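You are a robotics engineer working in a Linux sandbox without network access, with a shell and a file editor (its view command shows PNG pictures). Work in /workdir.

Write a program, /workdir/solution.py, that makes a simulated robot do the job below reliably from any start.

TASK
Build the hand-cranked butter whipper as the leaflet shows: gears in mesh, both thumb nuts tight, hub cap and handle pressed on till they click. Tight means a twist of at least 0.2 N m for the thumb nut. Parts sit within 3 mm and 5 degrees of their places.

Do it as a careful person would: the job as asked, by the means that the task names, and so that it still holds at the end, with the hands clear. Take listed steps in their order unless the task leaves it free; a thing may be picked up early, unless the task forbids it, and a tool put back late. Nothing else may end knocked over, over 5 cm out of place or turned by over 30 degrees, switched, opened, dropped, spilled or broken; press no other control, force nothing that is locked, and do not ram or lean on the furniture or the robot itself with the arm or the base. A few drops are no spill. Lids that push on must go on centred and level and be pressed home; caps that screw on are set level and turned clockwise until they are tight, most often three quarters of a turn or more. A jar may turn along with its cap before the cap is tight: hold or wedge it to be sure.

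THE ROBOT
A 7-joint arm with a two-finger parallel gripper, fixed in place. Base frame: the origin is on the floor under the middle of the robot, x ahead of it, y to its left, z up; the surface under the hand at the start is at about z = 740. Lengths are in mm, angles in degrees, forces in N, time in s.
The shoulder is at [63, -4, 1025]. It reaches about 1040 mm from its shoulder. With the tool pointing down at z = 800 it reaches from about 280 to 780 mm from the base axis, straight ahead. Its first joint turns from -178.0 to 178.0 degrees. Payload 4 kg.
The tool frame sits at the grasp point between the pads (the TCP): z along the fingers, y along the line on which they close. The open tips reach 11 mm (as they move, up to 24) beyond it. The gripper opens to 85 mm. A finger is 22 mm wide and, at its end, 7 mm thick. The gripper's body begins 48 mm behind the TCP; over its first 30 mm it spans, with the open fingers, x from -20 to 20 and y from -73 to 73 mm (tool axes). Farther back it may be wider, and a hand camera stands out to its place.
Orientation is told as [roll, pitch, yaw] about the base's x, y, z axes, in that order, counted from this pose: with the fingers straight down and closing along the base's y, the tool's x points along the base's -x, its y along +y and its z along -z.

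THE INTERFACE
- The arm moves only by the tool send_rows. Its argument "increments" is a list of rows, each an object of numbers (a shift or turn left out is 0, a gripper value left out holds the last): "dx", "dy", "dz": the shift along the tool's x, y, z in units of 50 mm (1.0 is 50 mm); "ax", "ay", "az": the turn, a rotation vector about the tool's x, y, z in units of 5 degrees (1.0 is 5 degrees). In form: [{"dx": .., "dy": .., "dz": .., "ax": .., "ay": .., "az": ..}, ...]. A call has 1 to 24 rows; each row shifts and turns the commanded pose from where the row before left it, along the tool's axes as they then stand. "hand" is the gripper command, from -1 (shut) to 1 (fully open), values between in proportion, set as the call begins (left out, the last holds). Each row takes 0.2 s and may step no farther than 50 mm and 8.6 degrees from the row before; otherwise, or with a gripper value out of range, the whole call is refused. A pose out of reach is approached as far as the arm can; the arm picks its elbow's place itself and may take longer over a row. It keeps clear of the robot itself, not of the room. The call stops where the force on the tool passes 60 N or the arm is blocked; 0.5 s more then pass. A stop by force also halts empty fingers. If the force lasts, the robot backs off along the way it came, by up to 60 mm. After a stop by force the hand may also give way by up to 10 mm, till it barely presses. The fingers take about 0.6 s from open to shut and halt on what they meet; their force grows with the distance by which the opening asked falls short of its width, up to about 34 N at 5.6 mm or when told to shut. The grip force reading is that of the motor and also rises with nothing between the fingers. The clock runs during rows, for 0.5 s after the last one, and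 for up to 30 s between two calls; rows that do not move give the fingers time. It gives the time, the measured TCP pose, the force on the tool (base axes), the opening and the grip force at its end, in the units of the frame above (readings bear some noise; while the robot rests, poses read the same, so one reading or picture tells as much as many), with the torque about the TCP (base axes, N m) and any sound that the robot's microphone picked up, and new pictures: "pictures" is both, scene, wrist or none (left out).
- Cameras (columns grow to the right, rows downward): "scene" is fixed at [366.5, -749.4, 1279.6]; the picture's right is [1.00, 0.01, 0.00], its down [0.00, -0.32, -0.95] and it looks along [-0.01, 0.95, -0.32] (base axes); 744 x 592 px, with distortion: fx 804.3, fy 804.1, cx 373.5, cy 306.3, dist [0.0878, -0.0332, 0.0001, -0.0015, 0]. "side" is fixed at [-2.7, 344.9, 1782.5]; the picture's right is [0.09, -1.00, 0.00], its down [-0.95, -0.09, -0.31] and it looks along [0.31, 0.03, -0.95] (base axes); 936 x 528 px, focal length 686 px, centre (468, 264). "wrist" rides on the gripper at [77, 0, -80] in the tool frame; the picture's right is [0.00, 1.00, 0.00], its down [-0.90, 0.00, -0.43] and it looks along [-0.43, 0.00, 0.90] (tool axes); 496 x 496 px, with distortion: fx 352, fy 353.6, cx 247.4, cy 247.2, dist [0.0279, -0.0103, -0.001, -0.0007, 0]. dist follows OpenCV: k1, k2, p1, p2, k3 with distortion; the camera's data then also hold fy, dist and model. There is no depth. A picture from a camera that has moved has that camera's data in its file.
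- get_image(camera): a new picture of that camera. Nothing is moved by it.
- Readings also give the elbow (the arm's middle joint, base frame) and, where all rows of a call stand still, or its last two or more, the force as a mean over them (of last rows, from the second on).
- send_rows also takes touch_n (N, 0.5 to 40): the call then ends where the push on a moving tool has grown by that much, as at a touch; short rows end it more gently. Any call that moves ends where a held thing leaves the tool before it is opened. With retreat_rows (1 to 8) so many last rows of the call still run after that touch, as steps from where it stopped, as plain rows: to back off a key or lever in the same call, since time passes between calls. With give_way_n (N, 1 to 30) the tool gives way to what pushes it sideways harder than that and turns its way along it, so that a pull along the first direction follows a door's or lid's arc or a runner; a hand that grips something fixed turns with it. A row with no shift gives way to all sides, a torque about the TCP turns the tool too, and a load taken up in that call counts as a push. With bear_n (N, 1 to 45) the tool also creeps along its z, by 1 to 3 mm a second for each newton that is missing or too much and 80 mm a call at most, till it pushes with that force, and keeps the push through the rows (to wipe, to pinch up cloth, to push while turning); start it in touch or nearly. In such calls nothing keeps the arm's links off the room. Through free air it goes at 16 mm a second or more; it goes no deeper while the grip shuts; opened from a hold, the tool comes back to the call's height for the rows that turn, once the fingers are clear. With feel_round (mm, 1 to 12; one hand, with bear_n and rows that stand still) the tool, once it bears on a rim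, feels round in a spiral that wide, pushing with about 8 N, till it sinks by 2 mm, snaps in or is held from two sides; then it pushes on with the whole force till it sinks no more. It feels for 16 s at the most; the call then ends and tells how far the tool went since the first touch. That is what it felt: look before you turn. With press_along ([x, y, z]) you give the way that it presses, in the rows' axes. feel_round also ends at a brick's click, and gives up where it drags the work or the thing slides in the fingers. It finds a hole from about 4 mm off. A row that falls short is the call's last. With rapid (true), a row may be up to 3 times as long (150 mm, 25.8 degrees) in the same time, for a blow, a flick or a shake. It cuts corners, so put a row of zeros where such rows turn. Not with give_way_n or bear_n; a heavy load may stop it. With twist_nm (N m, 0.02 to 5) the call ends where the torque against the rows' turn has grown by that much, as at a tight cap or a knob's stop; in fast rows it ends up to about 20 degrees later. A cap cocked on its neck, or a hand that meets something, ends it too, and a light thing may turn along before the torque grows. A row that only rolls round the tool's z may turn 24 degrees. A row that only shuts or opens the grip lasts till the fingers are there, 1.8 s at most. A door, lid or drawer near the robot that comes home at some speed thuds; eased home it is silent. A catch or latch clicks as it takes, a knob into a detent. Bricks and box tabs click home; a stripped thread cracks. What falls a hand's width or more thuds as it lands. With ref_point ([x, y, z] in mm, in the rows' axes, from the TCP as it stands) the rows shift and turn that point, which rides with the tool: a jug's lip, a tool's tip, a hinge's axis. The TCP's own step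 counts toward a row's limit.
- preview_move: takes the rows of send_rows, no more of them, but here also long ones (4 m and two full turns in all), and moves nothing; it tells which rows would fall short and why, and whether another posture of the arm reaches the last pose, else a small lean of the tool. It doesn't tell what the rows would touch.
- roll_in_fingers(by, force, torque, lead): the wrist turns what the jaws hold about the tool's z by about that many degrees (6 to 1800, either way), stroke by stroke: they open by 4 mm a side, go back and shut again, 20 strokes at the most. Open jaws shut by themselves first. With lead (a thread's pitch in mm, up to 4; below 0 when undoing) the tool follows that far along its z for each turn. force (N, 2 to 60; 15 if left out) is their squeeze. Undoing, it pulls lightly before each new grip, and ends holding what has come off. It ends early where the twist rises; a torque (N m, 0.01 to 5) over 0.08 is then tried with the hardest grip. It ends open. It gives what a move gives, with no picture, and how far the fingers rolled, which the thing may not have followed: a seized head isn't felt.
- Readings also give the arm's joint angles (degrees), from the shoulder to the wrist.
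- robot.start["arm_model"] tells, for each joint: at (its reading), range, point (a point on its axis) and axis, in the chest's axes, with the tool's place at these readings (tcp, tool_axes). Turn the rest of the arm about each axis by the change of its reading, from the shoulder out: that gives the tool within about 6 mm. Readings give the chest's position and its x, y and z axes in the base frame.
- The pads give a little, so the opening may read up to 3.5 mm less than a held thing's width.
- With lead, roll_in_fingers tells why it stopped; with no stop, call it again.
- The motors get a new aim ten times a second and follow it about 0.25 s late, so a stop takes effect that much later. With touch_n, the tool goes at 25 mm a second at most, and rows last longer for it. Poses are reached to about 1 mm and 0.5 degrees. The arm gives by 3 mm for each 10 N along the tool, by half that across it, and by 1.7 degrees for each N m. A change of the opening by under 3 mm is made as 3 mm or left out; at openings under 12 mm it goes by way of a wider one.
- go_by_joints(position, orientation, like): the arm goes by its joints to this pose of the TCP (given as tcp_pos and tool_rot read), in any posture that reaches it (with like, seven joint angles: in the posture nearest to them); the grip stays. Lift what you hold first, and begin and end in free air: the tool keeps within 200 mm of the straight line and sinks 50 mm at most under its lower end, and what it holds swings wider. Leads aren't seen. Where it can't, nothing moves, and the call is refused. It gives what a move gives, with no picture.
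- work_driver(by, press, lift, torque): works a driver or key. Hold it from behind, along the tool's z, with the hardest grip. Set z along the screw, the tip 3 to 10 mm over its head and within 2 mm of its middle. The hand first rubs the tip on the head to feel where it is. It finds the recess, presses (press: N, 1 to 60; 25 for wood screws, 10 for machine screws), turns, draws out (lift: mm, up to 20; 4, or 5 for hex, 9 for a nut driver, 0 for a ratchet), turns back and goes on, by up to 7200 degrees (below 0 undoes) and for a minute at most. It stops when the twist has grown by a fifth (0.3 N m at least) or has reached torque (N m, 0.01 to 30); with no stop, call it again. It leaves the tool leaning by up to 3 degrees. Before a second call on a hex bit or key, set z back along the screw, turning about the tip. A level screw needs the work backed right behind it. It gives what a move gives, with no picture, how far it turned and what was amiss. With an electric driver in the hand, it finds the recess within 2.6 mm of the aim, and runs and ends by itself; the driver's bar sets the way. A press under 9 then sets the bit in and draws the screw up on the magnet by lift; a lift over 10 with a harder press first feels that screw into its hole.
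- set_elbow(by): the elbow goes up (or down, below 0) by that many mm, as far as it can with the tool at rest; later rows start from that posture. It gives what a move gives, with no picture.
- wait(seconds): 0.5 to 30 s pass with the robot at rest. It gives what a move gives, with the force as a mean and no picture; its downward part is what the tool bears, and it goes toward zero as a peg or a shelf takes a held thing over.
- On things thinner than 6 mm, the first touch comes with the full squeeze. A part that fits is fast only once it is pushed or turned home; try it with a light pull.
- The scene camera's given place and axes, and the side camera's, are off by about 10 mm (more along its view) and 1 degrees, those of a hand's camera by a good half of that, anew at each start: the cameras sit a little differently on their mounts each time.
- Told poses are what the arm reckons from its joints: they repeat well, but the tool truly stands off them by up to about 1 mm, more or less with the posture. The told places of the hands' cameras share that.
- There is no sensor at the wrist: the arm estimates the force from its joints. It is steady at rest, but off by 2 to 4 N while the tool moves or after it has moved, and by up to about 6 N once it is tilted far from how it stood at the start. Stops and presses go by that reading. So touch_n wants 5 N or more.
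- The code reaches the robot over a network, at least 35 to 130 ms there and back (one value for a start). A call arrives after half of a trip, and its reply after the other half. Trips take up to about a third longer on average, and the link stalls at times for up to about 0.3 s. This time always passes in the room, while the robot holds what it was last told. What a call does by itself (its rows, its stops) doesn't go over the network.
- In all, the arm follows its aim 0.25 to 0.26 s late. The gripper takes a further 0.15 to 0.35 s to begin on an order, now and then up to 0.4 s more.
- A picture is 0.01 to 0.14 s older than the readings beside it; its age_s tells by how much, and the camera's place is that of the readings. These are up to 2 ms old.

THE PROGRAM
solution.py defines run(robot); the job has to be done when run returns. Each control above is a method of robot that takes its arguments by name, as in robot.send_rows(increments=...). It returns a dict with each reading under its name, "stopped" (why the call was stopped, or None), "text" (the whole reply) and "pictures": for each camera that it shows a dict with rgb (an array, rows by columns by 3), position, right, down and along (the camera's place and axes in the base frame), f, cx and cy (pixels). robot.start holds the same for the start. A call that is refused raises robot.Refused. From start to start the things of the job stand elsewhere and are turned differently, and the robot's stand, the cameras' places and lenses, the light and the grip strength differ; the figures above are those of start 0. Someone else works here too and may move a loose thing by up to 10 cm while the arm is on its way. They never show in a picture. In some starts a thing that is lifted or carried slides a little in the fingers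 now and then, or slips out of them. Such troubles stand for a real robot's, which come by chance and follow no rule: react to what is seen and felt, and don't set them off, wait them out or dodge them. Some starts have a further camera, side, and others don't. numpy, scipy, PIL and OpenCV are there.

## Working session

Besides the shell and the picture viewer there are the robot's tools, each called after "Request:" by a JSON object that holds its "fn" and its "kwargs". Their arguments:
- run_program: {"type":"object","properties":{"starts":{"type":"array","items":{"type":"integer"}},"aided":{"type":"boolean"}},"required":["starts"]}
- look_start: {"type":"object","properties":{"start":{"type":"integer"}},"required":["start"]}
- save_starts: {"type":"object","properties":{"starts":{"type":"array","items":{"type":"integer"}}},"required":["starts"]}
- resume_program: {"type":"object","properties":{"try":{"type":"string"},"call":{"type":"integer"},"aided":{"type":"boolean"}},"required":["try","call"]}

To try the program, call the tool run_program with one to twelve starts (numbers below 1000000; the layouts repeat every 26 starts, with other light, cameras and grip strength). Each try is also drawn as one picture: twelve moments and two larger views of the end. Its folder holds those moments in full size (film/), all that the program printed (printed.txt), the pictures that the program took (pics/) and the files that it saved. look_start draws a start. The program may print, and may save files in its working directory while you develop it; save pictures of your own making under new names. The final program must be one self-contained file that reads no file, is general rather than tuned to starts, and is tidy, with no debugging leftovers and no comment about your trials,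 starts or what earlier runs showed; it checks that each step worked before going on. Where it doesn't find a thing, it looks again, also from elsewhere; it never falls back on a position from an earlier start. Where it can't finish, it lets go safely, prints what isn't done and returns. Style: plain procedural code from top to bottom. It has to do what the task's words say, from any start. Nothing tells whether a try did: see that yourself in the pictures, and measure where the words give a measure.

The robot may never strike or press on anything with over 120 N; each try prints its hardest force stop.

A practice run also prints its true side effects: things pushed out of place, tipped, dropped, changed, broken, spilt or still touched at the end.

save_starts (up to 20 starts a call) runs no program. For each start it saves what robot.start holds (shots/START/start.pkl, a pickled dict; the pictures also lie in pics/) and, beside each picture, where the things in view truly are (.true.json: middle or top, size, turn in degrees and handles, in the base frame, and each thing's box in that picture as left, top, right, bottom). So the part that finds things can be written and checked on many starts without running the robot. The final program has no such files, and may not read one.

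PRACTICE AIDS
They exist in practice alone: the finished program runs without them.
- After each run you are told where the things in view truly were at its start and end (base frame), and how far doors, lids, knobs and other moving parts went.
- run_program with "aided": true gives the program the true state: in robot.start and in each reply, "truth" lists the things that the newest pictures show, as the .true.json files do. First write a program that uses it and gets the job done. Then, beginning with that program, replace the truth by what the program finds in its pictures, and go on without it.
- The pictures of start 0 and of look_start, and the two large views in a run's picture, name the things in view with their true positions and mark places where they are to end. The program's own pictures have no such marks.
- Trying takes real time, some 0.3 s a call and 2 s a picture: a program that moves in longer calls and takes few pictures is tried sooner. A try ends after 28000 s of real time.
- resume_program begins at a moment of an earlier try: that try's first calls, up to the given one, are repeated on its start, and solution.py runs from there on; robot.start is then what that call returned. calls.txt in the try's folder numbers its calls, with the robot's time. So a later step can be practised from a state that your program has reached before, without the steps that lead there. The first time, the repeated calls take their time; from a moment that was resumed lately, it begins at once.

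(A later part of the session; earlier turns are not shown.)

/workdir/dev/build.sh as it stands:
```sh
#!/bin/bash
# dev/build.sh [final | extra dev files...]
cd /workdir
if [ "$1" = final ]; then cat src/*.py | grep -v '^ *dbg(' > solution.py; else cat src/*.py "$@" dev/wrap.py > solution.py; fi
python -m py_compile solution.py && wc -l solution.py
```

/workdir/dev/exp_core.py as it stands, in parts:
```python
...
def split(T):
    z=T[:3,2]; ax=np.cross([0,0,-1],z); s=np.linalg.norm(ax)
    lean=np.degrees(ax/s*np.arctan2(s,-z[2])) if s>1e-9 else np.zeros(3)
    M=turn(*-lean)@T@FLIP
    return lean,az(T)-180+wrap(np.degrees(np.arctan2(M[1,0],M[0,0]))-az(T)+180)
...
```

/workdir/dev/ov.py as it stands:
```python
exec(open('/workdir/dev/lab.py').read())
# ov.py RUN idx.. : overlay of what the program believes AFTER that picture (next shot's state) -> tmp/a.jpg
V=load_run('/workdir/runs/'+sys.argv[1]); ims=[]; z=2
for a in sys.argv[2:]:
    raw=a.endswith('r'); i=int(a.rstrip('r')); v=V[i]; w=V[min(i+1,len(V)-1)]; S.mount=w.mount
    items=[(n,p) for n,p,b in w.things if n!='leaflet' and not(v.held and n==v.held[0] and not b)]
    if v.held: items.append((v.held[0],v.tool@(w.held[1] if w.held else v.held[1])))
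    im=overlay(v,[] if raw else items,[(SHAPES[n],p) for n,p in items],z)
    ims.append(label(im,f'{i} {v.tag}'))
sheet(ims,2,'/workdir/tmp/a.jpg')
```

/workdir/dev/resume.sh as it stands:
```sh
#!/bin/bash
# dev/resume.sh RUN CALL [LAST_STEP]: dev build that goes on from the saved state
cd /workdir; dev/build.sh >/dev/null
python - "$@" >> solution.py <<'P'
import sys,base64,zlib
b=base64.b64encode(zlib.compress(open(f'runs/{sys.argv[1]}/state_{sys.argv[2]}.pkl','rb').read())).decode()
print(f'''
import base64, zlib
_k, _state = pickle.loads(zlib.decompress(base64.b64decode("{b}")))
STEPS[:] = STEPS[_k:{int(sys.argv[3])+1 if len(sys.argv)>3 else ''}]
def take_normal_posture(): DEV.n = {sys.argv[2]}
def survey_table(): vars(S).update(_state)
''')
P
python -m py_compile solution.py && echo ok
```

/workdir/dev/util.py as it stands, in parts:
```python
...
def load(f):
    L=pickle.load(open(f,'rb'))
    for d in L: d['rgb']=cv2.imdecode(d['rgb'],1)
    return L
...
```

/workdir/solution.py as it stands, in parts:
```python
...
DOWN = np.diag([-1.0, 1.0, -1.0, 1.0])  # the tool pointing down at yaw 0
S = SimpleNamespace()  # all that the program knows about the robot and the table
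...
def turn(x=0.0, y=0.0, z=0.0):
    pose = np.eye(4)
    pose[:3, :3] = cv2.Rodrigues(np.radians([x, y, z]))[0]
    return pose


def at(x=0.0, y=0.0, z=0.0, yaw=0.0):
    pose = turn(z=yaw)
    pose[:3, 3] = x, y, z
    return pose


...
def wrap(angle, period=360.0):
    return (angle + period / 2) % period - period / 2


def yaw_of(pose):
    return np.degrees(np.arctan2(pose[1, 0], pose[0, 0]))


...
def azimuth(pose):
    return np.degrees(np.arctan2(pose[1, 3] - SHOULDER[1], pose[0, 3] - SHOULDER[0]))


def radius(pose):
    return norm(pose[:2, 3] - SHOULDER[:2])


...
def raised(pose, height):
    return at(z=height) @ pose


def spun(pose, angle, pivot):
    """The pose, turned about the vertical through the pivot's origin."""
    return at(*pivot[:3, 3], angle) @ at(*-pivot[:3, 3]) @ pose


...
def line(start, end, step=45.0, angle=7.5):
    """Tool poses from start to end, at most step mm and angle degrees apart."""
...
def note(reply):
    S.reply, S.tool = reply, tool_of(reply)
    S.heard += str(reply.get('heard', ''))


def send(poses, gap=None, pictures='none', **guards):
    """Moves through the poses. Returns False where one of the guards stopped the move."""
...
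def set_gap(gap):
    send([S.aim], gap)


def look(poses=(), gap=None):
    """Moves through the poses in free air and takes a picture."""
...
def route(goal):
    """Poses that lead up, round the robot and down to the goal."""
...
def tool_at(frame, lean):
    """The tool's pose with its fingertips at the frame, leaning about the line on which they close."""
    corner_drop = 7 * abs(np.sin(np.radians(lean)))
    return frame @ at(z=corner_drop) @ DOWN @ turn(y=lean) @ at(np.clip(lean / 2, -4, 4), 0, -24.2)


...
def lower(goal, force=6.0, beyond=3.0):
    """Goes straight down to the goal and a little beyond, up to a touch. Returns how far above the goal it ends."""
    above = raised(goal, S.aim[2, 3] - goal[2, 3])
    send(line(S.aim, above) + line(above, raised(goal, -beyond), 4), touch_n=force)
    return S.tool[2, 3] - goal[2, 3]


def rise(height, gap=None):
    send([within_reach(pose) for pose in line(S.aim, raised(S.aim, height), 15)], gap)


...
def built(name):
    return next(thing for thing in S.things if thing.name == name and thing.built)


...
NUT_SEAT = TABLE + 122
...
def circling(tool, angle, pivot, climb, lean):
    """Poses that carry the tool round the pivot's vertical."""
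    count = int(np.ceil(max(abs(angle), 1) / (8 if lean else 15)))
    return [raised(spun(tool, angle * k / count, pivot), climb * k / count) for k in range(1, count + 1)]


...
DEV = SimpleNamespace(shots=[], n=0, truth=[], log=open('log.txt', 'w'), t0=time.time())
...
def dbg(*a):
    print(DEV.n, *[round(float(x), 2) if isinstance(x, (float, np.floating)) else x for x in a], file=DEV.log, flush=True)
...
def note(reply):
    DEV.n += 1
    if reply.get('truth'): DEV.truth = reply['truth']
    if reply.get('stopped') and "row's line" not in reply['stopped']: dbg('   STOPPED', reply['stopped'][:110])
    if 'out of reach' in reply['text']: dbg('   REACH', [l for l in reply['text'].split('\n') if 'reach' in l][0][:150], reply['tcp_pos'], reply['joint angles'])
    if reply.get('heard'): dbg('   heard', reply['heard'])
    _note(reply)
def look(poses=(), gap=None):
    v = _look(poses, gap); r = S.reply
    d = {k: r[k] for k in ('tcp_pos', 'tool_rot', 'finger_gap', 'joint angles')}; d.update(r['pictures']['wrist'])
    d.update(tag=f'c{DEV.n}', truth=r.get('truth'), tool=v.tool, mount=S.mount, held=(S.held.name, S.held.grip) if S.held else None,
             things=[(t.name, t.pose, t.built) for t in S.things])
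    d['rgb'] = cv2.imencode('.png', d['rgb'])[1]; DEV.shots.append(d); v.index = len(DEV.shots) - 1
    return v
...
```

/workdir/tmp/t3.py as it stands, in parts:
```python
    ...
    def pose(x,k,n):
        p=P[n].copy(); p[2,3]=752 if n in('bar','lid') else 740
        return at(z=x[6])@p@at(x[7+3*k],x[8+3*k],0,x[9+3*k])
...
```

```bash
cd /workdir; cut -c1-135 runs/028_start0/log.txt | grep -v "settled"
```

```text
19 ==== STEP 0 bowl clock 46.9
19 bowl plan 1.3 [ 96.5 596.1 857. ] lean 0.0 rolls -11.04 -1.57
20   confirm bowl 0 0.62 [-0.2  0.3  0.4] 0.0
23   around 1 left -1.39 0.47 [-0.  -0.  -0.3] [-0.2 -0.5 -0.9]
25   slid? 0.39 0.43 [ 1.8  0.2 -0.5] [ 0.1 -0.6  0. ]
25   grip 2 0.39 [1.3 0.2 0. ] [ 0.  -0.3 -0. ] gap 2.9
26   grip 3 0.52 [ 0.4 -0.  -0.1] [ 0.  -0.2  0. ] gap 2.9
26   whipper 0.36 [0. 0.] 0.0 free 0.45 [ 1.2 -0.4] 0.79
26   off [-0.3 -0.7 29.5] [-0.2 -0.1 -0.1]
27   lowered 0 left 0.06 [ 0.4 -0.3] [-1.2, 0.3, 2.3]
30   whipper 4 0.55 [0.3 0.1 0. ] -0.05
30   seated 0.86 [ 0.5 -0.1  0.4] 0.0
30 ==== STEP 1 beater clock 71.4
30 beater plan 3.79 [236.6 655.  860.9] lean 0.0 rolls 42.55 -5.81
31   confirm beater 5 0.64 [-0.   0.1 -0.2] -0.0
34   around 6 left -0.41 0.59 [-0.1  0.2  0.2] [0.2 0.8 0.3]
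36   grip 7 0.63 [ 0.2 -0.2 -0. ] [-0.   0.5 -0.1] gap 10.3
37   grip 8 0.67 [ 0.  -0.   0.1] [ 0.1 -0.4  0. ] gap 10.3
37   whipper 0.63 [-0.1 -0.1] 0.0 free 0.69 [-0.3 -0.2] -0.02
37   off [-0.2  0.1 72.5] [-0.2 -0.2  0.1]
38   lowered 0 left -0.57 [0.4 0.8] [-0.5, -0.1, 2.1]
41   whipper 9 0.72 [ 0.1 -0.2  0. ] -0.03
41   seated 0.8 [ 0.1 -0.1 -0. ] -0.04
41 ==== STEP 2 lid clock 98.8
41 lid plan 17.46 [167.1 776.3 844. ] lean 16.44 rolls 16.41 -143.65
42   confirm lid 10 0.84 [-0.4  0.   0.6] 0.09
45   around 11 left 0.27 0.79 [-0.   0.1 -0.5] [-0.3 -0.1  0.8]
47   grip 12 0.76 [-0.  -0.1 -0.3] [-0.1  0.4  0.2] gap 7.7
49   grip 13 0.77 [ 0.   0.  -0.1] [ 0.  0. -0.] gap 7.7
49   whipper 0.38 [ 0. -0.] 0.0 free 0.33 [-1.5  1.1] -0.14
49   off [-0.2 -0.6 64.3] [0.2 0.  0. ]
50   lowered 0 left 0.27 [0.9 1.4] [-1.0, -1.3, 5.5]
54   whipper 14 0.51 [-0.3 -0.1  0. ] -0.14
54   seated 0.86 [0.3 0.8 0.6] 0.05
54 ==== STEP 3 pinion clock 135.7
54 pinion plan 16.01 [407.5 497.5 811. ] lean 0.0 rolls -25.38 8.98
55   confirm pinion 15 0.87 [ 0.1  0.1 -0.1] -0.51
58   around 16 left 0.27 0.86 [ 0.1  0.3 -0.1] [ 0.7  0.5 -0. ]
60   grip 17 0.76 [ 0.  -0.2 -0. ] [ 0.   0.2 -0.2] gap 26.9
61   grip 18 0.9 [ 0. -0. -0.] [ 0.  -0.1 -0. ] gap 26.9
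61   whipper 0.62 [ 0. -0.] 0.0 free 0.64 [ 0.1 -0.2] 0.11
61   off [-0.3  0.2 38.2] [-0.2 -0.1 -0.1]
62   lowered 0 left 0.13 [0.3 0.6] [-1.1, -0.6, 5.5]
65   whipper 19 0.74 [ 0.1 -0.   0. ] 0.01
65   seated 0.78 [0.2 0.6 0. ] -0.2
65 ==== STEP 4 blue gear clock 162.2
65 blue gear plan 5.65 [285.9 360.2 821.7] lean 0.0 rolls -5.9 52.59
66   confirm blue gear 20 0.83 [0.6 0.2 0.3] -0.49
69   around 21 left 0.02 0.81 [ 0.3 -0.1 -0.1] [1.  0.4 0.2]
71   grip 22 0.79 [ 0.  -0.2 -0.1] [0.  0.1 0. ] gap 26.9
72   grip 23 0.73 [ 0.  -0.  -0.1] [ 0. -0. -0.] gap 26.9
72   whipper 0.68 [ 0.  -0.1] 0.01 free 0.69 [ 0.  -0.1] 0.05
72   off [ 0.1 -0.1 39.4] [-0.  -0.  -0.1]
73   lowered 0 left 0.13 [0.6 0.5] [-1.7, -1.5, 4.0]
76   whipper 24 0.75 [-0.1 -0.1  0. ] 0.09
76   seated 0.83 [-0.   0.1  0.4] -0.18
76 ==== STEP 5 red gear clock 187.6
76 red gear plan 4.86 [382.6 277.1 829.1] lean 0.0 rolls 1.12 1.7
77   confirm red gear 25 0.82 [ 0.5 -0.   0.2] 166.68
80   around 26 left 0.28 0.81 [-0.1 -0.  -0.1] [0.4 0.3 0.4]
82   grip 27 0.81 [-0.  -0.2  0. ] [ 0.  -0.2  0. ] gap 18.0
83   grip 28 0.73 [-0. -0.  0.] [ 0.  0. -0.] gap 18.0
83   whipper 0.75 [-0.1 -0. ] 0.0 free 0.76 [-0.2 -0.1] 0.04
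83   off [ 0.4  0.2 35.3] [-0.1  0.3 -0.2]
84   lowered 0 left -0.54 [0.4 0.6] [-2.0, -1.6, 4.6]
87   whipper 29 0.76 [0.2 0.1 0. ] -0.04
87   seated 0.75 [0.5 0.6 0.1] -0.24
87 ==== STEP 6 sleeve clock 211.4
87 sleeve plan 5.33 [474.6 266.3 819.8] lean 0.0 rolls -2.69 -4.26
88   confirm sleeve 30 0.86 [ 0.1 -0.1 -0.2] 0.0
91   around 31 left -0.5 0.87 [ 0.  -0.2 -0.1] [ 1.   0.7 -0.1]
93   grip 32 0.79 [ 0.2 -0.2 -0. ] [-0.  -0.8  0. ] gap 16.8
94   grip 33 0.8 [ 0.  0. -0.] [-0.  -0.1 -0. ] gap 16.8
94   whipper 0.65 [-0.1  0. ] 0.02 free 0.68 [-0.3  0.1] 0.07
94   off [-0.2  0.4 57.7] [-0.  -0.1 -0.1]
95   lowered 0 left -0.15 [0.2 0. ] [-0.8, -1.0, 4.2]
98   whipper 34 0.75 [-0.1  0.1  0. ] -0.03
98   seated 0.82 [ 0.3  0.3 -0.1] 0.0
98 ==== STEP 7 sleeve clock 239.2
98 sleeve plan 6.02 [472.  201.  819.7] lean 0.0 rolls 4.04 -22.83
99   confirm sleeve 35 0.85 [ 0.1 -0.  -0.2] 0.0
102   around 36 left -0.04 0.84 [-0.2 -0.  -0.1] [-0.3  0.1  0.1]
104   slid? 0.74 0.74 [ 0.2 -0.2 -0.2] [-0.  -0.9  0. ]
104   grip 37 0.74 [ 0.1 -0.2 -0. ] [-0.  -0.8  0. ] gap 16.8
105   grip 38 0.7 [ 0. -0. -0.] [-0.  -0.1 -0. ] gap 16.8
105   whipper 0.73 [ 0.  -0.2] -0.0 free 0.75 [ 0.  -0.4] 0.04
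105   off [ 0.1 -1.  57.8] [0.1 0.1 0. ]
106   lowered 0 left -0.42 [ 0.1 -0.2] [-1.1, -1.2, 2.3]
109   whipper 39 0.75 [0.1 0.4 0. ] 0.01
109   seated 0.79 [ 0.1  0.1 -0.2] 0.0
109 ==== STEP 8 bar clock 266.5
109 bar plan 15.89 [594.2 296.7 822.7] lean 7.88 rolls -165.08 -13.97
111   confirm bar 40 0.73 [ 0.1 -0.   0.6] -0.02
114   around 41 left 0.22 0.67 [-0.1  0.   0. ] [ 0.1 -0.3  0.1]
116   slid? 0.55 0.56 [ 0.1 -0.2 -0.3] [-0.5 -0.2  0.2]
116   grip 42 0.55 [ 0.1 -0.2 -0.2] [-0.3 -0.2  0.2] gap 28.1
118   grip 43 0.75 [-0.   0.  -0.1] [-0.2 -0.1 -0. ] gap 28.1
118   whipper 0.66 [ 0.  -0.1] -0.03 free 0.72 [-0.  -0.5] -0.01
118   off [ 0.2 -0.7 55.2] [-0.1  0.4 -0. ]
119   lowered 0 left 0.13 [ 0.3 -0.3] [1.1, 1.8, 3.6]
122   whipper 44 0.71 [ 0.  -0.4  0. ] 0.2
122   seated 0.76 [ 0.5 -0.4  0.4] 0.07
122 ==== STEP 9 nut clock 303.0
122 nut plan 5.68 [424.  216.7 811.7] lean 0.0 rolls -0.73 -4.27
123   confirm nut 45 0.71 [ 0.4 -0.1  0.2] 0.0
126   around 46 left 0.15 0.65 [ 0.3 -0.   0.1] [ 0.5 -0.6  0.1]
128   slid? 0.55 0.55 [ 1.  -0.3 -0.7] [ 0.2 -1.  -0. ]
128   grip 47 0.55 [ 0.3 -0.3  0. ] [ 0.1 -0.2 -0. ] gap 26.4
129   grip 48 0.63 [-0.  0.  0.] [ 0.  -0.1 -0. ] gap 26.4
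129   whipper 0.59 [-0.2  0.2] 0.03 free 0.69 [-0.4  0.4] 0.05
129   off [-0.3  0.1 19.2] [-0.2  0.1 -0. ]
130   lowered 0 left 0.28 [0.1 0.8] [0.5, 1.8, 3.7]
133   whipper 49 0.75 [-0.1 -0.3  0. ] 0.02
133   seated 0.72 [ 0.2 -0.1  0.3] 0.0
133   tighten lean 0 span 180
138   stroke 0 True 179.87 179.87 z -1.1 [-2.7, -1.0, 0.7] [0.21, -0.25, -0.09] 26.4 49.2 -73.4
142   stroke 1 True 180.17 360.04 z -0.98 [-2.2, -2.1, 2.2] [0.05, -0.04, -0.04] 26.4 45.9 -74.4
146   stroke 2 True 179.87 539.91 z -1.45 [-4.1, -1.4, 1.5] [0.48, -0.29, -0.01] 25.9 49.8 -73.0
150   stroke 3 True 179.87 719.78 z -2.23 [-2.8, 0.8, 1.1] [0.05, -0.11, -0.09] 25.9 51.8 -72.2
154   stroke 4 True 179.97 899.75 z -2.4 [-3.2, -0.3, 2.4] [0.3, -0.11, -0.08] 25.9 46.4 -73.9
158   stroke 5 True 179.87 1079.62 z -2.88 [-3.8, -0.5, 1.2] [0.16, -0.37, -0.07] 25.9 49.3 -72.9
162   stroke 6 True 179.87 1259.49 z -4.25 [-2.5, 0.3, 1.1] [0.28, -0.04, 0.02] 25.9 52.0 -72.0
166   stroke 7 True 179.97 1439.46 z -4.53 [-3.2, -3.3, 1.9] [0.21, -0.07, 0.01] 25.9 47.3 -73.4
170   stroke 8 True 179.97 1619.43 z -4.8 [-2.6, 1.9, 2.4] [0.11, -0.25, -0.05] 25.9 52.1 -71.9
174   stroke 9 True 180.07 1799.5 z -5.38 [-3.1, -1.7, 2.5] [-0.05, -0.16, -0.05] 25.9 46.9 -73.9
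178   stroke 10 True 180.27 1979.77 z -4.65 [-1.9, -1.4, 3.3] [0.23, -0.14, -0.08] 25.9 52.5 -72.3
182    STOPPED stopped in row 9: the torque grew by the amount asked; the commanded pose is now the measured one
182   stroke 11 False 111.47 2091.24 z -4.03 [-1.6, 0.8, 2.3] [-0.07, -0.5, -0.06] 25.9 31.4 -10.1
186    STOPPED stopped in row 8: the torque grew by the amount asked; the commanded pose is now the measured one
186   stroke 12 False 113.17 2204.41 z -0.04 [-1.6, -0.1, 1.1] [0.1, -0.31, -0.23] 26.9 30.2 -12.2
190    STOPPED stopped in row 3: the torque grew by the amount asked; the commanded pose is now the measured one
190   stroke 13 False 24.07 2228.48 z 0.1 [1.0, -0.9, 2.1] [0.14, 0.06, -0.15] 26.9 -35.6 53.6
194    STOPPED stopped in row 3: the torque grew by the amount asked; the commanded pose is now the measured one
194   stroke 14 False 27.17 2255.65 z -0.2 [-0.7, -1.1, 1.0] [0.16, -0.37, -0.13] 26.4 -19.6 56.0
196 ==== STEP 10 nut clock 470.8
196 nut plan 5.87 [479.1 397.6 811.6] lean 0.0 rolls 1.54 -7.79
197   confirm nut 51 0.72 [0.2 0.3 0.1] 0.0
200   around 52 left -0.39 0.65 [-0.2 -0.   0.1] [-0.3  0.4  0.1]
202   grip 53 0.67 [ 0.2 -0.2  0. ] [ 0.1 -0.4 -0. ] gap 26.9
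203   grip 54 0.66 [0.1 0.  0. ] [ 0.  -0.1  0. ] gap 26.9
203   whipper 0.63 [ 0.1 -0. ] -0.01 free 0.66 [0.1 0.2] -0.18
203   off [-1.  -0.6 30.2] [0.1 0.3 0.2]
204   lowered 0 left 0.07 [0.3 0.8] [0.0, 0.1, 1.5]
207   whipper 55 0.7 [0.1 0.3 0. ] -0.12
207   seated 0.77 [0.3 1.  0.2] 0.0
207   tighten lean 0 span 180
212   stroke 0 True 180.29 180.29 z -0.3 [1.3, 0.3, 2.7] [0.01, -0.35, -0.1] 26.9 48.0 -64.2
216   stroke 1 True 180.09 360.38 z -1.77 [1.9, -0.5, 0.0] [0.02, -0.08, -0.11] 26.9 49.8 -62.7
220   stroke 2 True 180.19 540.57 z -2.15 [2.2, -0.3, 2.1] [0.01, -0.09, -0.09] 26.9 43.9 -65.9
224   stroke 3 True 179.89 720.46 z -2.42 [0.1, -1.2, 2.6] [0.11, 0.05, -0.1] 26.9 46.1 -64.2
228   stroke 4 True 180.39 900.85 z -3.0 [2.8, -0.7, 3.0] [0.08, -0.12, 0.0] 26.9 47.2 -64.1
232   stroke 5 True 179.99 1080.84 z -4.17 [-0.7, -0.8, -0.5] [0.11, -0.16, -0.1] 26.9 41.8 -66.5
236   stroke 6 True 180.09 1260.93 z -4.45 [1.1, -0.2, 4.0] [-0.03, -0.13, 0.03] 26.9 43.4 -65.8
240   stroke 7 True 180.09 1441.02 z -5.12 [1.1, -1.5, 1.6] [0.14, -0.27, 0.01] 26.9 45.3 -64.7
244   stroke 8 True 179.89 1620.9 z -5.6 [0.2, -2.5, 2.5] [0.35, -0.03, -0.04] 26.9 43.5 -65.1
248   stroke 9 True 179.89 1800.79 z -5.37 [-1.7, -2.0, 3.3] [0.33, -0.34, -0.06] 26.9 41.0 -66.7
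252    STOPPED stopped in row 9: the torque grew by the amount asked; the commanded pose is now the measured one
252   stroke 10 False 120.99 1921.78 z -4.85 [-1.2, -0.5, 1.5] [0.26, -0.3, -0.01] 26.9 17.2 -21.0
256   stroke 11 True 179.99 2101.77 z -0.43 [-1.6, -1.5, 2.9] [0.2, -0.32, -0.05] 26.9 47.9 -63.5
260   stroke 12 True 179.99 2281.76 z -1.4 [0.1, 0.2, 0.4] [0.1, -0.15, 0.13] 26.9 42.1 -66.6
264    STOPPED stopped in row 3: the torque grew by the amount asked; the commanded pose is now the measured one
264   stroke 13 False 14.19 2295.95 z -0.7 [0.9, -0.9, 0.3] [0.21, -0.01, -0.08] 26.9 -29.4 59.4
268    STOPPED stopped in row 3: the torque grew by the amount asked; the commanded pose is now the measured one
268   stroke 14 False 13.29 2309.24 z -0.4 [1.8, -0.8, 1.5] [-0.01, -0.11, -0.05] 26.9 -24.4 63.1
270 ==== STEP 11 crank clock 636.2
270 crank plan 23.82 [261.8 734.3 812.9] lean 24.0 rolls 73.13 -32.62
271   confirm crank 57 0.7 [-0.5  0.3  0.5] -0.24
274   around 58 left -0.4 0.74 [ 0.2 -0.2  0. ] [-0.7  0.7 -0.1]
276   grip 59 0.74 [ 0.2 -0.2 -0.1] [ 0.  -0.3  0.3] gap 28.1
278   grip 60 0.71 [ 0.1  0.  -0.1] [-0.   0.1  0. ] gap 28.1
278   whipper 0.7 [-0.2 -0. ] 0.02 free 0.75 [-0.3 -0.2] 0.23
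278   off [ 0.4 -0.1 32.5] [ 0.1 -0.3 -0.1]
279   lowered 0 left 1.38 [0.3 0.7] [-1.2, -2.2, 7.7]
283   whipper 61 0.71 [-0.4 -0.1  0. ] 0.13
283   seated 0.69 [-0.9 -0.2  0.3] 0.02
283 ==== STEP 12 cap clock 663.0
283 cap plan 13.41 [516.7 359.2 811.1] lean 0.0 rolls 6.81 -6.48
284   confirm cap 62 0.75 [-0.  -0.2 -0.2] 0.0
287   around 63 left -0.21 0.71 [-0.   0.2 -0.1] [-0.2  0.2  0.2]
289   grip 64 0.66 [ 0.1 -0.1 -0. ] [-0.2 -0.1 -0. ] gap 19.9
290   grip 65 0.68 [ 0. -0. -0.] [-0.   0.1 -0. ] gap 19.9
290   whipper 0.66 [ 0.1 -0.1] -0.01 free 0.67 [ 0.2 -0.2] 0.02
290   off [-0.2  0.3 20.7] [ 0.1 -0.  -0. ]
291   lowered 0 left -0.56 [0.4 0.5] [-1.4, -1.2, 5.3]
294   whipper 66 0.73 [0.1 0.1 0. ] 0.13
294   seated 0.77 [ 0.3  0.6 -0.3] 0.0
297   press -0.4 [ 0.7  0.9 -0.7] [-0.5, -1.4, 7.6]
298    heard snap
298   press -0.4 [ 0.7  0.8 -1.1] [-0.8, -1.9, 12.8]
300 ==== STEP 13 handle clock 695.1
300 handle plan 48.88 [496.1 491.3 819.5] lean 28.43 rolls -146.4 1.1
302   confirm handle 68 0.54 [ 0.  -0.4 -0. ] -0.56
305   around 69 left -0.83 0.54 [0.1 0.2 0.1] [-0.2 -0.7  0.2]
307   grip 70 0.54 [-0.  -0.2  0. ] [-0.  -0.6  0.2] gap 25.2
308   grip 71 0.51 [-0.2 -0.   0. ] [-0.  -0.2 -0. ] gap 25.2
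308   whipper 0.45 [ 0.1 -0.1] 0.02 free 0.52 [ 0.1 -0.5] -0.14
308   off [-1.3 -0.1 27.6] [0.1 0.1 0. ]
309   lowered 0 left -1.34 [-0.5  0.9] [-0.2, -3.5, 9.1]
313   whipper 72 0.66 [ 0.1 -0.   0. ] -0.13
313   seated 0.47 [-1.  -0.2  0.3] 0.0
316   press -3.1 [-0.   1.1 -3.3] [-1.2, -0.1, 7.6]
317   press -3.1 [ 0.4  2.  -4.1] [-0.6, -0.8, 10.6]
318    heard snap
318   press -3.1 [ 0.5  2.4 -4.7] [-1.8, -1.0, 16.7]
```

View /workdir/runs/028_start0/film.png

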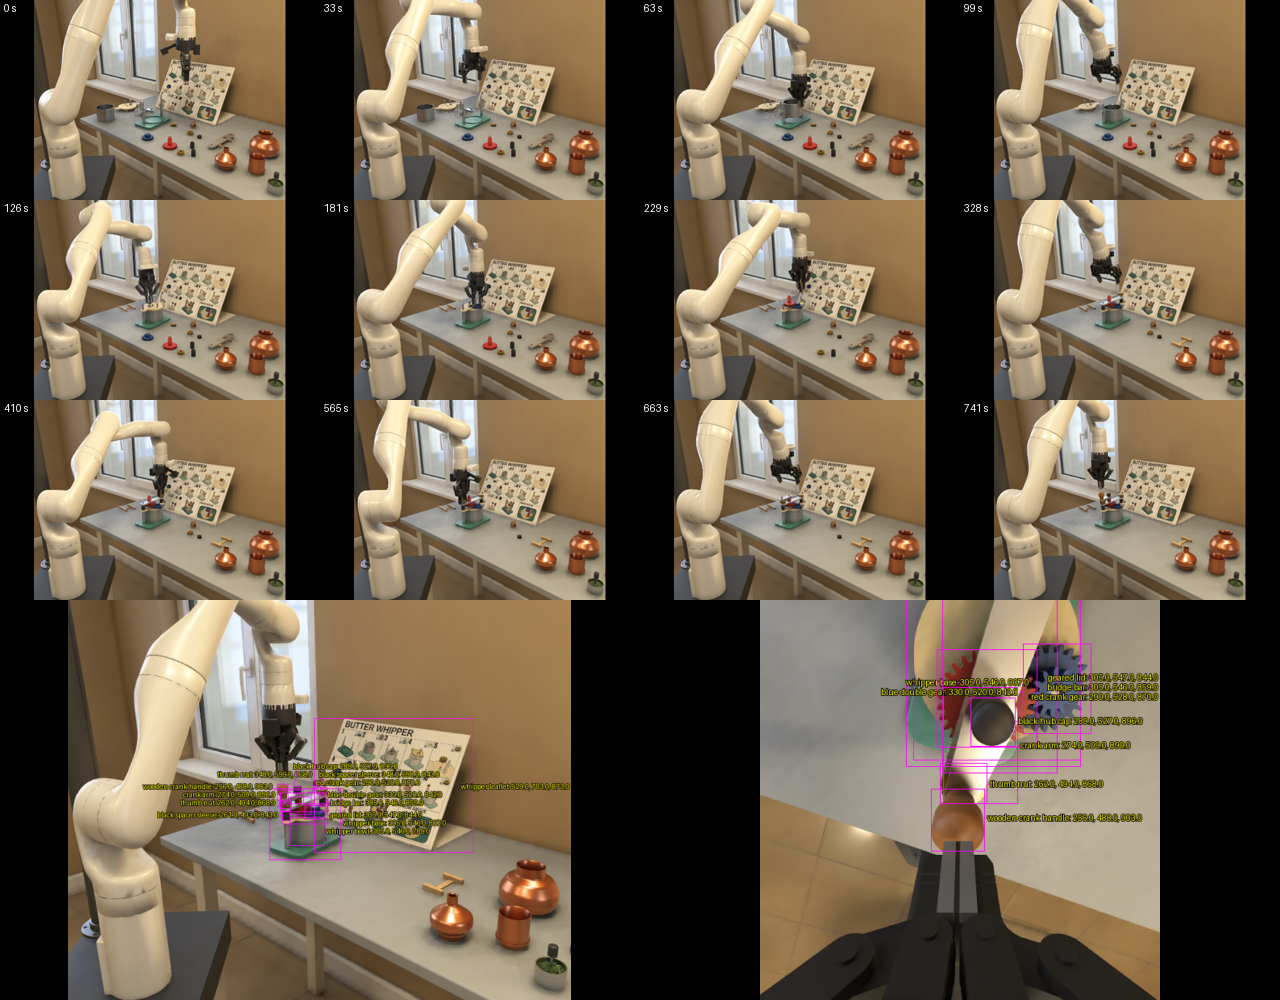

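```bash
cd /workdir; cat > dev/tt.py <<'E'
import sys,pickle
L=pickle.load(open('/workdir/runs/'+sys.argv[1]+'/shots.pkl','rb')); names=sys.argv[2].split(',')
for i in sys.argv[3:]:
    for t in L[int(i)]['truth'] or []:
        if any(n in t['name'] for n in names): print(i,{k:t[k] for k in t if k in('name','centre','size','yaw','tilt')})
E
python dev/tt.py 028_start0 crank,cap 61 66 72 73; python - <<'E'
import pickle
L=pickle.load(open('/workdir/runs/028_start0/shots.pkl','rb')); print(L[73]['truth'][0])
E
ls runs/028_start0/film; tail -25 runs/028_start0/calls.txt | tr '\n' ';'; python dev/ov.py 028_start0 71r 72 73r 61
```

```text
61 {'name': 'red crank gear', 'centre': [290.0, 529.0, 870.0], 'size': [59.0, 59.0, 54.0], 'yaw': -69.0, 'tilt': 0}
61 {'name': 'crank arm', 'centre': [275.0, 510.0, 891.0], 'size': [71.0, 28.0, 26.0], 'yaw': -129.0, 'tilt': 4}
61 {'name': 'black hub cap', 'centre': [517.0, 360.0, 746.0], 'size': [20.0, 20.0, 13.0], 'yaw': 102.0, 'tilt': 0}
61 {'name': 'wooden crank handle', 'centre': [504.0, 481.0, 753.0], 'size': [26.0, 26.0, 35.0], 'yaw': 101.0, 'tilt': 90}
66 {'name': 'red crank gear', 'centre': [290.0, 529.0, 870.0], 'size': [59.0, 59.0, 54.0], 'yaw': -69.0, 'tilt': 0}
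66 {'name': 'crank arm', 'centre': [275.0, 510.0, 891.0], 'size': [71.0, 28.0, 26.0], 'yaw': -129.0, 'tilt': 4}
66 {'name': 'black hub cap', 'centre': [291.0, 529.0, 897.0], 'size': [20.0, 20.0, 13.0], 'yaw': 117.0, 'tilt': 0}
66 {'name': 'wooden crank handle', 'centre': [504.0, 481.0, 753.0], 'size': [26.0, 26.0, 35.0], 'yaw': 101.0, 'tilt': 90}
72 {'name': 'red crank gear', 'centre': [290.0, 528.0, 870.0], 'size': [59.0, 59.0, 54.0], 'yaw': -70.0, 'tilt': 3}
72 {'name': 'crank arm', 'centre': [274.0, 509.0, 890.0], 'size': [71.0, 28.0, 26.0], 'yaw': -130.0, 'tilt': 4}
72 {'name': 'black hub cap', 'centre': [289.0, 527.0, 896.0], 'size': [20.0, 20.0, 13.0], 'yaw': 116.0, 'tilt': 3}
72 {'name': 'wooden crank handle', 'centre': [256.0, 488.0, 904.0], 'size': [26.0, 26.0, 35.0], 'yaw': -88.0, 'tilt': 4}
73 {'name': 'red crank gear', 'centre': [290.0, 528.0, 870.0], 'size': [59.0, 59.0, 54.0], 'yaw': -70.0, 'tilt': 3}
73 {'name': 'crank arm', 'centre': [274.0, 509.0, 890.0], 'size': [71.0, 28.0, 26.0], 'yaw': -130.0, 'tilt': 4}
73 {'name': 'black hub cap', 'centre': [289.0, 527.0, 896.0], 'size': [20.0, 20.0, 13.0], 'yaw': 116.0, 'tilt': 3}
73 {'name': 'wooden crank handle', 'centre': [256.0, 488.0, 904.0], 'size': [26.0, 26.0, 35.0], 'yaw': -88.0, 'tilt': 4}
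{'name': 'whipper base', 'centre': [305.0, 546.0, 807.0], 'size': [176.0, 112.0, 134.0], 'yaw': -129.0, 'tilt': 0, 'foot_top_z': [740.0, 874.0]}
00_0s.png
01_33s.png
02_63s.png
03_99s.png
04_126s.png
05_181s.png
06_229s.png
07_328s.png
08_410s.png
09_565s.png
10_663s.png
11_741s.png
296 690.4 s send_rows;297 691.6 s send_rows;298 692.9 s send_rows;299 694.1 s send_rows;300 695.1 s send_rows;301 701.1 s send_rows;302 703.4 s send_rows;303 704.6 s send_rows;304 707.5 s send_rows;305 708.5 s send_rows;306 709.8 s send_rows;307 711.2 s send_rows;308 718.2 s send_rows;309 721.1 s send_rows;310 722.4 s send_rows;311 724.2 s send_rows;312 729.6 s send_rows;313 731.2 s send_rows;314 733.3 s send_rows;315 735.0 s send_rows;316 736.2 s send_rows;317 737.4 s send_rows;318 738.6 s send_rows;319 739.9 s send_rows;320 740.7 s send_rows;
```

View /workdir/tmp/a.jpg

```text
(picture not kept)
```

```bash
cd /workdir; cat > dev/x_end.py <<'E'

def tr(tag):
    look()
    dbg(tag, [(t['name'][:9], t['centre'], t['yaw'], t['tilt']) for t in DEV.truth if any(n in t['name'] for n in ('crank', 'cap', 'nut', 'base'))])
def survey_table():
    vars(S).update(_state); S.aim = S.tool; DEV.n = 320
    tr('end')
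    cap = built('cap'); top = raised(cap.pose, 13)
    goal = at(*top[:3, 3], azimuth(top) + 180) @ DOWN @ at(z=-24.2)
    look(route(raised(goal, 12)), 0); left = lower(goal, 6, 5); dbg('left', left, S.reply['contact_force']); tr('pressing')
    send(line(S.aim, raised(S.aim, -5), 2)); dbg(S.reply['contact_force']); tr('pressing more')
    rise(30); tr('released'); note(S.robot.wait(seconds=10)); tr('later')
    nut = max([t for t in S.things if t.name == 'nut'], key=lambda t: radius(t.pose))
    frame = at(*nut.pose[:2, 3], NUT_SEAT + 3, azimuth(nut.pose) + 180)
    first = tool_at(frame @ turn(z=30), 0)
    send(route(raised(first, 70)), 36)
    for guard in ({}, {'twist_nm': 0.3}, {'twist_nm': 0.3}, {}):
        send(circling(S.aim, -90, frame, -0.5, 0), **guard); dbg('air', guard, (S.tool - S.aim)[:3, 3], S.reply['ft_torque'], S.reply['text'][:150])
        send(circling(S.aim, 90, frame, 0.5, 0)); dbg('back', (S.tool - S.aim)[:3, 3], S.reply['ft_torque'], S.reply['joint angles'])
    for gap in (0, 36, 0, 36, 0, 36):
        set_gap(gap); dbg('gap', gap, (S.tool - S.aim)[:3, 3])
    S.aim = S.tool
    look(line(S.aim, raised(first, 25))); lower(first, 7, 0); dbg('around', S.reply['ft_torque']); set_gap(0); dbg('shut', S.reply['ft_torque'], S.reply['grasp_force']); tr('shut')
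    for k in range(14):
        p = spun(S.aim, -1.5 if k < 6 else -4, frame); send([p, p, p]); dbg('turn', k, wrap(yaw_of(S.tool) - yaw_of(first)), S.reply['ft_torque'], S.reply['contact_force'])
    tr('turned'); set_gap(36); dbg('open', S.reply['ft_torque']); rise(60); tr('end')
    raise RuntimeError('done')
E
dev/resume.sh 028_start0 300; cat dev/x_end.py >> solution.py
```

```text
ok
```

Request:
{"fn": "resume_program", "kwargs": {"try": "028_start0", "call": 320, "aided": true}}

```text
start 0: the program ran to its end; ended at 814 s after 47 calls; force stops 0; side effects: none; picture: runs/029_start0/film.png
truly, at the start (base frame, mm): whipper base middle [305.0, 546.0, 807.0], turned -129.0 degrees; whipper bowl middle [53.0, 608.0, 775.0], turned 44.0 degrees; geared lid middle [148.0, 766.0, 772.0], turned 36.0 degrees; bridge bar middle [603.0, 305.0, 755.0], turned 43.0 degrees; wire beater middle [233.0, 653.0, 780.0], turned 28.0 degrees; brass pinion middle [408.0, 498.0, 745.0], turned -136.0 degrees; blue double gear middle [287.0, 360.0, 751.0], turned 127.0 degrees; red crank gear middle [383.0, 277.0, 767.0], turned -106.0 degrees; crank arm middle [273.0, 722.0, 753.0], turned -48.0 degrees; black spacer sleeve middle [472.0, 201.0, 753.0], turned 69.0 degrees; black spacer sleeve middle [475.0, 267.0, 753.0], turned 85.0 degrees; thumb nut middle [424.0, 217.0, 746.0], turned 47.0 degrees; thumb nut middle [479.0, 398.0, 746.0], turned 141.0 degrees; black hub cap middle [517.0, 360.0, 746.0], turned 102.0 degrees; wooden crank handle middle [504.0, 481.0, 753.0], turned 101.0 degrees; bar rest middle [603.0, 305.0, 746.0], turned -47.0 degrees
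truly, at the end (base frame, mm): whipper base middle [305.0, 546.0, 807.0], turned -129.0 degrees; whipper bowl middle [305.0, 546.0, 789.0], turned 31.0 degrees; geared lid middle [305.0, 547.0, 844.0], turned -129.0 degrees; bridge bar middle [305.0, 546.0, 859.0], turned -130.0 degrees; wire beater middle [301.0, 549.0, 800.0], turned -30.0 degrees; brass pinion middle [305.0, 547.0, 835.0], turned -90.0 degrees; blue double gear middle [330.0, 520.0, 842.0], turned -168.0 degrees; red crank gear middle [290.0, 528.0, 870.0], turned -70.0 degrees; crank arm middle [274.0, 510.0, 890.0], turned -130.0 degrees; black spacer sleeve middle [261.0, 493.0, 843.0], turned 87.0 degrees; black spacer sleeve middle [348.0, 598.0, 843.0], turned 114.0 degrees; thumb nut middle [348.0, 599.0, 868.0], turned 51.0 degrees; thumb nut middle [262.0, 494.0, 868.0], turned 132.0 degrees; black hub cap middle [289.0, 528.0, 896.0], turned 116.0 degrees; wooden crank handle middle [256.0, 489.0, 903.0], turned -88.0 degrees; whipper leaflet middle [529.0, 703.0, 873.0], turned -45.0 degrees
Traceback (most recent call last):
  File "solution.py", line 1424, in run
    try: _run(robot)
         ~~~~^^^^^^^
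  File "solution.py", line 1379, in run
    survey_table()
    ~~~~~~~~~~~~^^
  File "solution.py", line 1468, in survey_table
    raise RuntimeError('done')
RuntimeError: done

calls 367 pics 10 real 2249 clock 813.6
```

```bash
cd /workdir; cut -c1-400 runs/029_start0/log.txt
```

```text
321 end [('whipper b', [305.0, 546.0, 807.0], -129.0, 0), ('red crank', [290.0, 528.0, 870.0], -70.0, 3), ('crank arm', [274.0, 509.0, 890.0], -130.0, 4), ('thumb nut', [348.0, 599.0, 868.0], 54.0, 0), ('thumb nut', [262.0, 494.0, 868.0], 132.0, 0), ('black hub', [289.0, 527.0, 896.0], 116.0, 3), ('wooden cr', [256.0, 488.0, 903.0], -88.0, 4)]
323 left 17.2 [-0.4, -1.0, 2.1]
324 pressing [('whipper b', [305.0, 546.0, 807.0], -129.0, 0), ('red crank', [290.0, 528.0, 870.0], -70.0, 2), ('crank arm', [274.0, 510.0, 891.0], -130.0, 4), ('thumb nut', [348.0, 599.0, 868.0], 54.0, 0), ('thumb nut', [262.0, 494.0, 868.0], 132.0, 0), ('black hub', [289.0, 528.0, 896.0], 116.0, 2), ('wooden cr', [256.0, 489.0, 903.0], -88.0, 4)]
325 [-1.7, -2.6, 9.0]
326 pressing more [('whipper b', [305.0, 546.0, 807.0], -129.0, 0), ('red crank', [290.0, 529.0, 870.0], -70.0, 2), ('crank arm', [274.0, 510.0, 891.0], -130.0, 4), ('thumb nut', [348.0, 599.0, 868.0], 54.0, 0), ('thumb nut', [262.0, 494.0, 868.0], 132.0, 0), ('black hub', [289.0, 528.0, 896.0], 116.0, 2), ('wooden cr', [256.0, 489.0, 903.0], -88.0, 4)]
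328 released [('whipper b', [305.0, 546.0, 807.0], -129.0, 0), ('red crank', [290.0, 528.0, 870.0], -70.0, 3), ('crank arm', [274.0, 510.0, 891.0], -130.0, 4), ('thumb nut', [348.0, 599.0, 868.0], 54.0, 0), ('thumb nut', [262.0, 494.0, 868.0], 132.0, 0), ('black hub', [289.0, 528.0, 896.0], 116.0, 3), ('wooden cr', [256.0, 489.0, 903.0], -88.0, 4)]
330 later [('whipper b', [305.0, 546.0, 807.0], -129.0, 0), ('red crank', [290.0, 528.0, 870.0], -70.0, 3), ('crank arm', [274.0, 510.0, 891.0], -130.0, 4), ('thumb nut', [348.0, 599.0, 868.0], 54.0, 0), ('thumb nut', [262.0, 494.0, 868.0], 132.0, 0), ('black hub', [289.0, 528.0, 896.0], 116.0, 3), ('wooden cr', [256.0, 489.0, 903.0], -88.0, 4)]
332 air {} [-8.6 -7.5 -1.5] [0.05, -0.48, -0.07] clock: 765.0
tcp_pos: [339.3, 590.8, 957.2]
tool_rot: [-0.2, -0.2, -175.3]
contact_force: [-2.5, 0.3, 2.1]
ft_torque: [0.05, -0.48, -0.07]
finger_gap:
333 back [-7.6 -7.4 -0.5] [-0.05, -0.21, -0.02] [58.7, 55.2, -21.0, 36.7, 17.3, 89.8, 24.0]
334 air {'twist_nm': 0.3} [-8.9 -7.2 -0.9] [0.24, -0.24, -0.06] clock: 768.8
tcp_pos: [339.0, 591.1, 957.8]
tool_rot: [-0.3, 0.2, -175.4]
contact_force: [-0.6, -0.8, 0.5]
ft_torque: [0.24, -0.24, -0.06]
finger_gap:
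335 back [-7.6 -7.8 -0.6] [0.09, -0.08, 0.04] [58.7, 55.3, -20.9, 36.6, 17.0, 90.0, 24.0]
336 air {'twist_nm': 0.3} [-8.7 -6.9 -0.9] [0.16, -0.05, -0.04] clock: 772.6
tcp_pos: [339.2, 591.4, 957.8]
tool_rot: [-0.2, -0.2, -175.5]
contact_force: [0.2, -0.8, 0.8]
ft_torque: [0.16, -0.05, -0.04]
finger_gap:
337 back [-8.3 -7.3 -0.9] [0.02, -0.16, -0.04] [58.8, 55.1, -20.9, 36.9, 17.2, 89.7, 23.6]
338 air {} [-8.5 -7.5 -1.4] [0.18, -0.27, -0.03] clock: 776.3
tcp_pos: [339.4, 590.8, 957.3]
tool_rot: [-0.3, 0.0, -175.6]
contact_force: [-0.3, -0.3, 1.8]
ft_torque: [0.18, -0.27, -0.03]
finger_gap:
339 back [-8.  -7.7 -1.8] [0.26, -0.4, -0.01] [58.6, 55.2, -21.1, 37.0, 17.2, 89.6, 23.7]
340 gap 0 [-7.9 -7.8 -0.9]
341 gap 36 [-7.9 -7.8 -0.9]
342 gap 0 [-7.9 -7.8 -0.9]
343 gap 36 [-7.9 -7.8 -0.9]
344 gap 0 [-7.9 -7.8 -0.9]
345 gap 36 [-7.9 -7.8 -0.9]
347 around [0.22, 0.01, 0.03]
348 shut [0.22, -0.13, 0.01] 33.6
349 shut [('whipper b', [305.0, 546.0, 807.0], -129.0, 0), ('red crank', [290.0, 528.0, 870.0], -70.0, 3), ('crank arm', [274.0, 510.0, 891.0], -130.0, 4), ('thumb nut', [348.0, 599.0, 868.0], 54.0, 0), ('thumb nut', [262.0, 494.0, 868.0], 132.0, 0), ('black hub', [289.0, 528.0, 896.0], 116.0, 3), ('wooden cr', [256.0, 489.0, 903.0], -88.0, 4)]
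350 turn 0 -0.8 [0.18, -0.02, 0.31] [1.1, -0.5, 1.3]
351 turn 1 -2.5 [0.19, -0.21, 0.21] [-0.1, -1.0, 1.6]
352 turn 2 -4.1 [0.06, -0.04, 0.19] [0.0, -0.4, 1.7]
353 turn 3 -5.5 [0.21, -0.38, 0.26] [-1.1, -0.5, 1.4]
354 turn 4 -7.3 [-0.07, -0.25, 0.1] [-1.1, 1.5, 0.3]
355 turn 5 -8.8 [0.04, -0.43, 0.16] [-2.0, 0.6, 0.6]
356 turn 6 -12.7 [0.22, -0.1, 0.17] [-0.6, -0.6, 2.8]
357 turn 7 -16.8 [0.25, -0.07, 0.03] [-0.9, -0.9, 0.5]
358 turn 8 -21.2 [0.19, -0.11, -0.03] [-1.3, 0.0, 0.4]
359 turn 9 -24.9 [0.11, -0.23, -0.04] [-0.5, 0.2, 1.3]
360 turn 10 -28.6 [0.12, -0.2, 0.22] [-0.2, -1.7, 0.9]
361 turn 11 -32.4 [0.25, -0.33, 0.3] [-1.4, -0.7, 0.7]
362 turn 12 -36.8 [0.08, -0.42, 0.18] [-1.5, 0.2, 1.1]
363 turn 13 -40.8 [0.35, -0.08, 0.12] [-0.1, -1.9, 0.5]
364 turned [('whipper b', [305.0, 546.0, 807.0], -129.0, 0), ('red crank', [290.0, 528.0, 870.0], -70.0, 3), ('crank arm', [274.0, 510.0, 890.0], -130.0, 4), ('thumb nut', [348.0, 599.0, 868.0], 51.0, 0), ('thumb nut', [262.0, 494.0, 868.0], 132.0, 0), ('black hub', [289.0, 528.0, 896.0], 116.0, 3), ('wooden cr', [256.0, 489.0, 903.0], -88.0, 4)]
365 open [0.33, -0.05, -0.08]
367 end [('whipper b', [305.0, 546.0, 807.0], -129.0, 0), ('red crank', [290.0, 528.0, 870.0], -70.0, 3), ('crank arm', [274.0, 510.0, 890.0], -130.0, 4), ('thumb nut', [348.0, 599.0, 868.0], 51.0, 0), ('thumb nut', [262.0, 494.0, 868.0], 132.0, 0), ('black hub', [289.0, 528.0, 896.0], 116.0, 3), ('wooden cr', [256.0, 489.0, 903.0], -88.0, 4)]
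```

```bash
cd /workdir
export OMP_NUM_THREADS=1; (python tmp/p1.py $(seq 0 12) > tmp/o1.txt 2>&1 &) ; python tmp/p1.py $(seq 13 25) > tmp/o2.txt 2>&1; sleep 20; cat tmp/o1.txt tmp/o2.txt
```

```text
0  13s
1  13s
2  13s
3  12s
4  10s
5  11s
6  11s
7  9s
8  12s
9  12s
10  8s
11 
   [handle 892: 11+877 lean20 part yaw-az -19 pick r733 st693 roll146 bend64 place r536 st466 roll-6 bend105 base r565 yaw-az -105] 12s
12  10s
13  12s
14  11s
15  13s
16  12s
17  13s
18  13s
19  11s
20  10s
21  9s
22 
   [bar 1146: 1117+18 lean0 part yaw-az -1 pick r761 st769 roll-1 bend95 place r688 st722 roll165 bend85 base r688 yaw-az 165] 13s
23  8s
24 
   [crank 457: 13+433 lean16 part yaw-az -40 pick r774 st716 roll131 bend66 place r642 st736 roll-42 bend106 base r655 yaw-az 134]
   [handle 307: 7+31 lean33 part yaw-az -12 pick r514 st663 roll4 bend91 place r606 st673 roll-123 bend98 base r655 yaw-az 134] 10s
25 
   [lid 70: 10+11 lean32 part yaw-az -29 pick r870 st711 roll3 bend43 place r679 st650 roll-95 bend63 base r685 yaw-az -96] 13s
```

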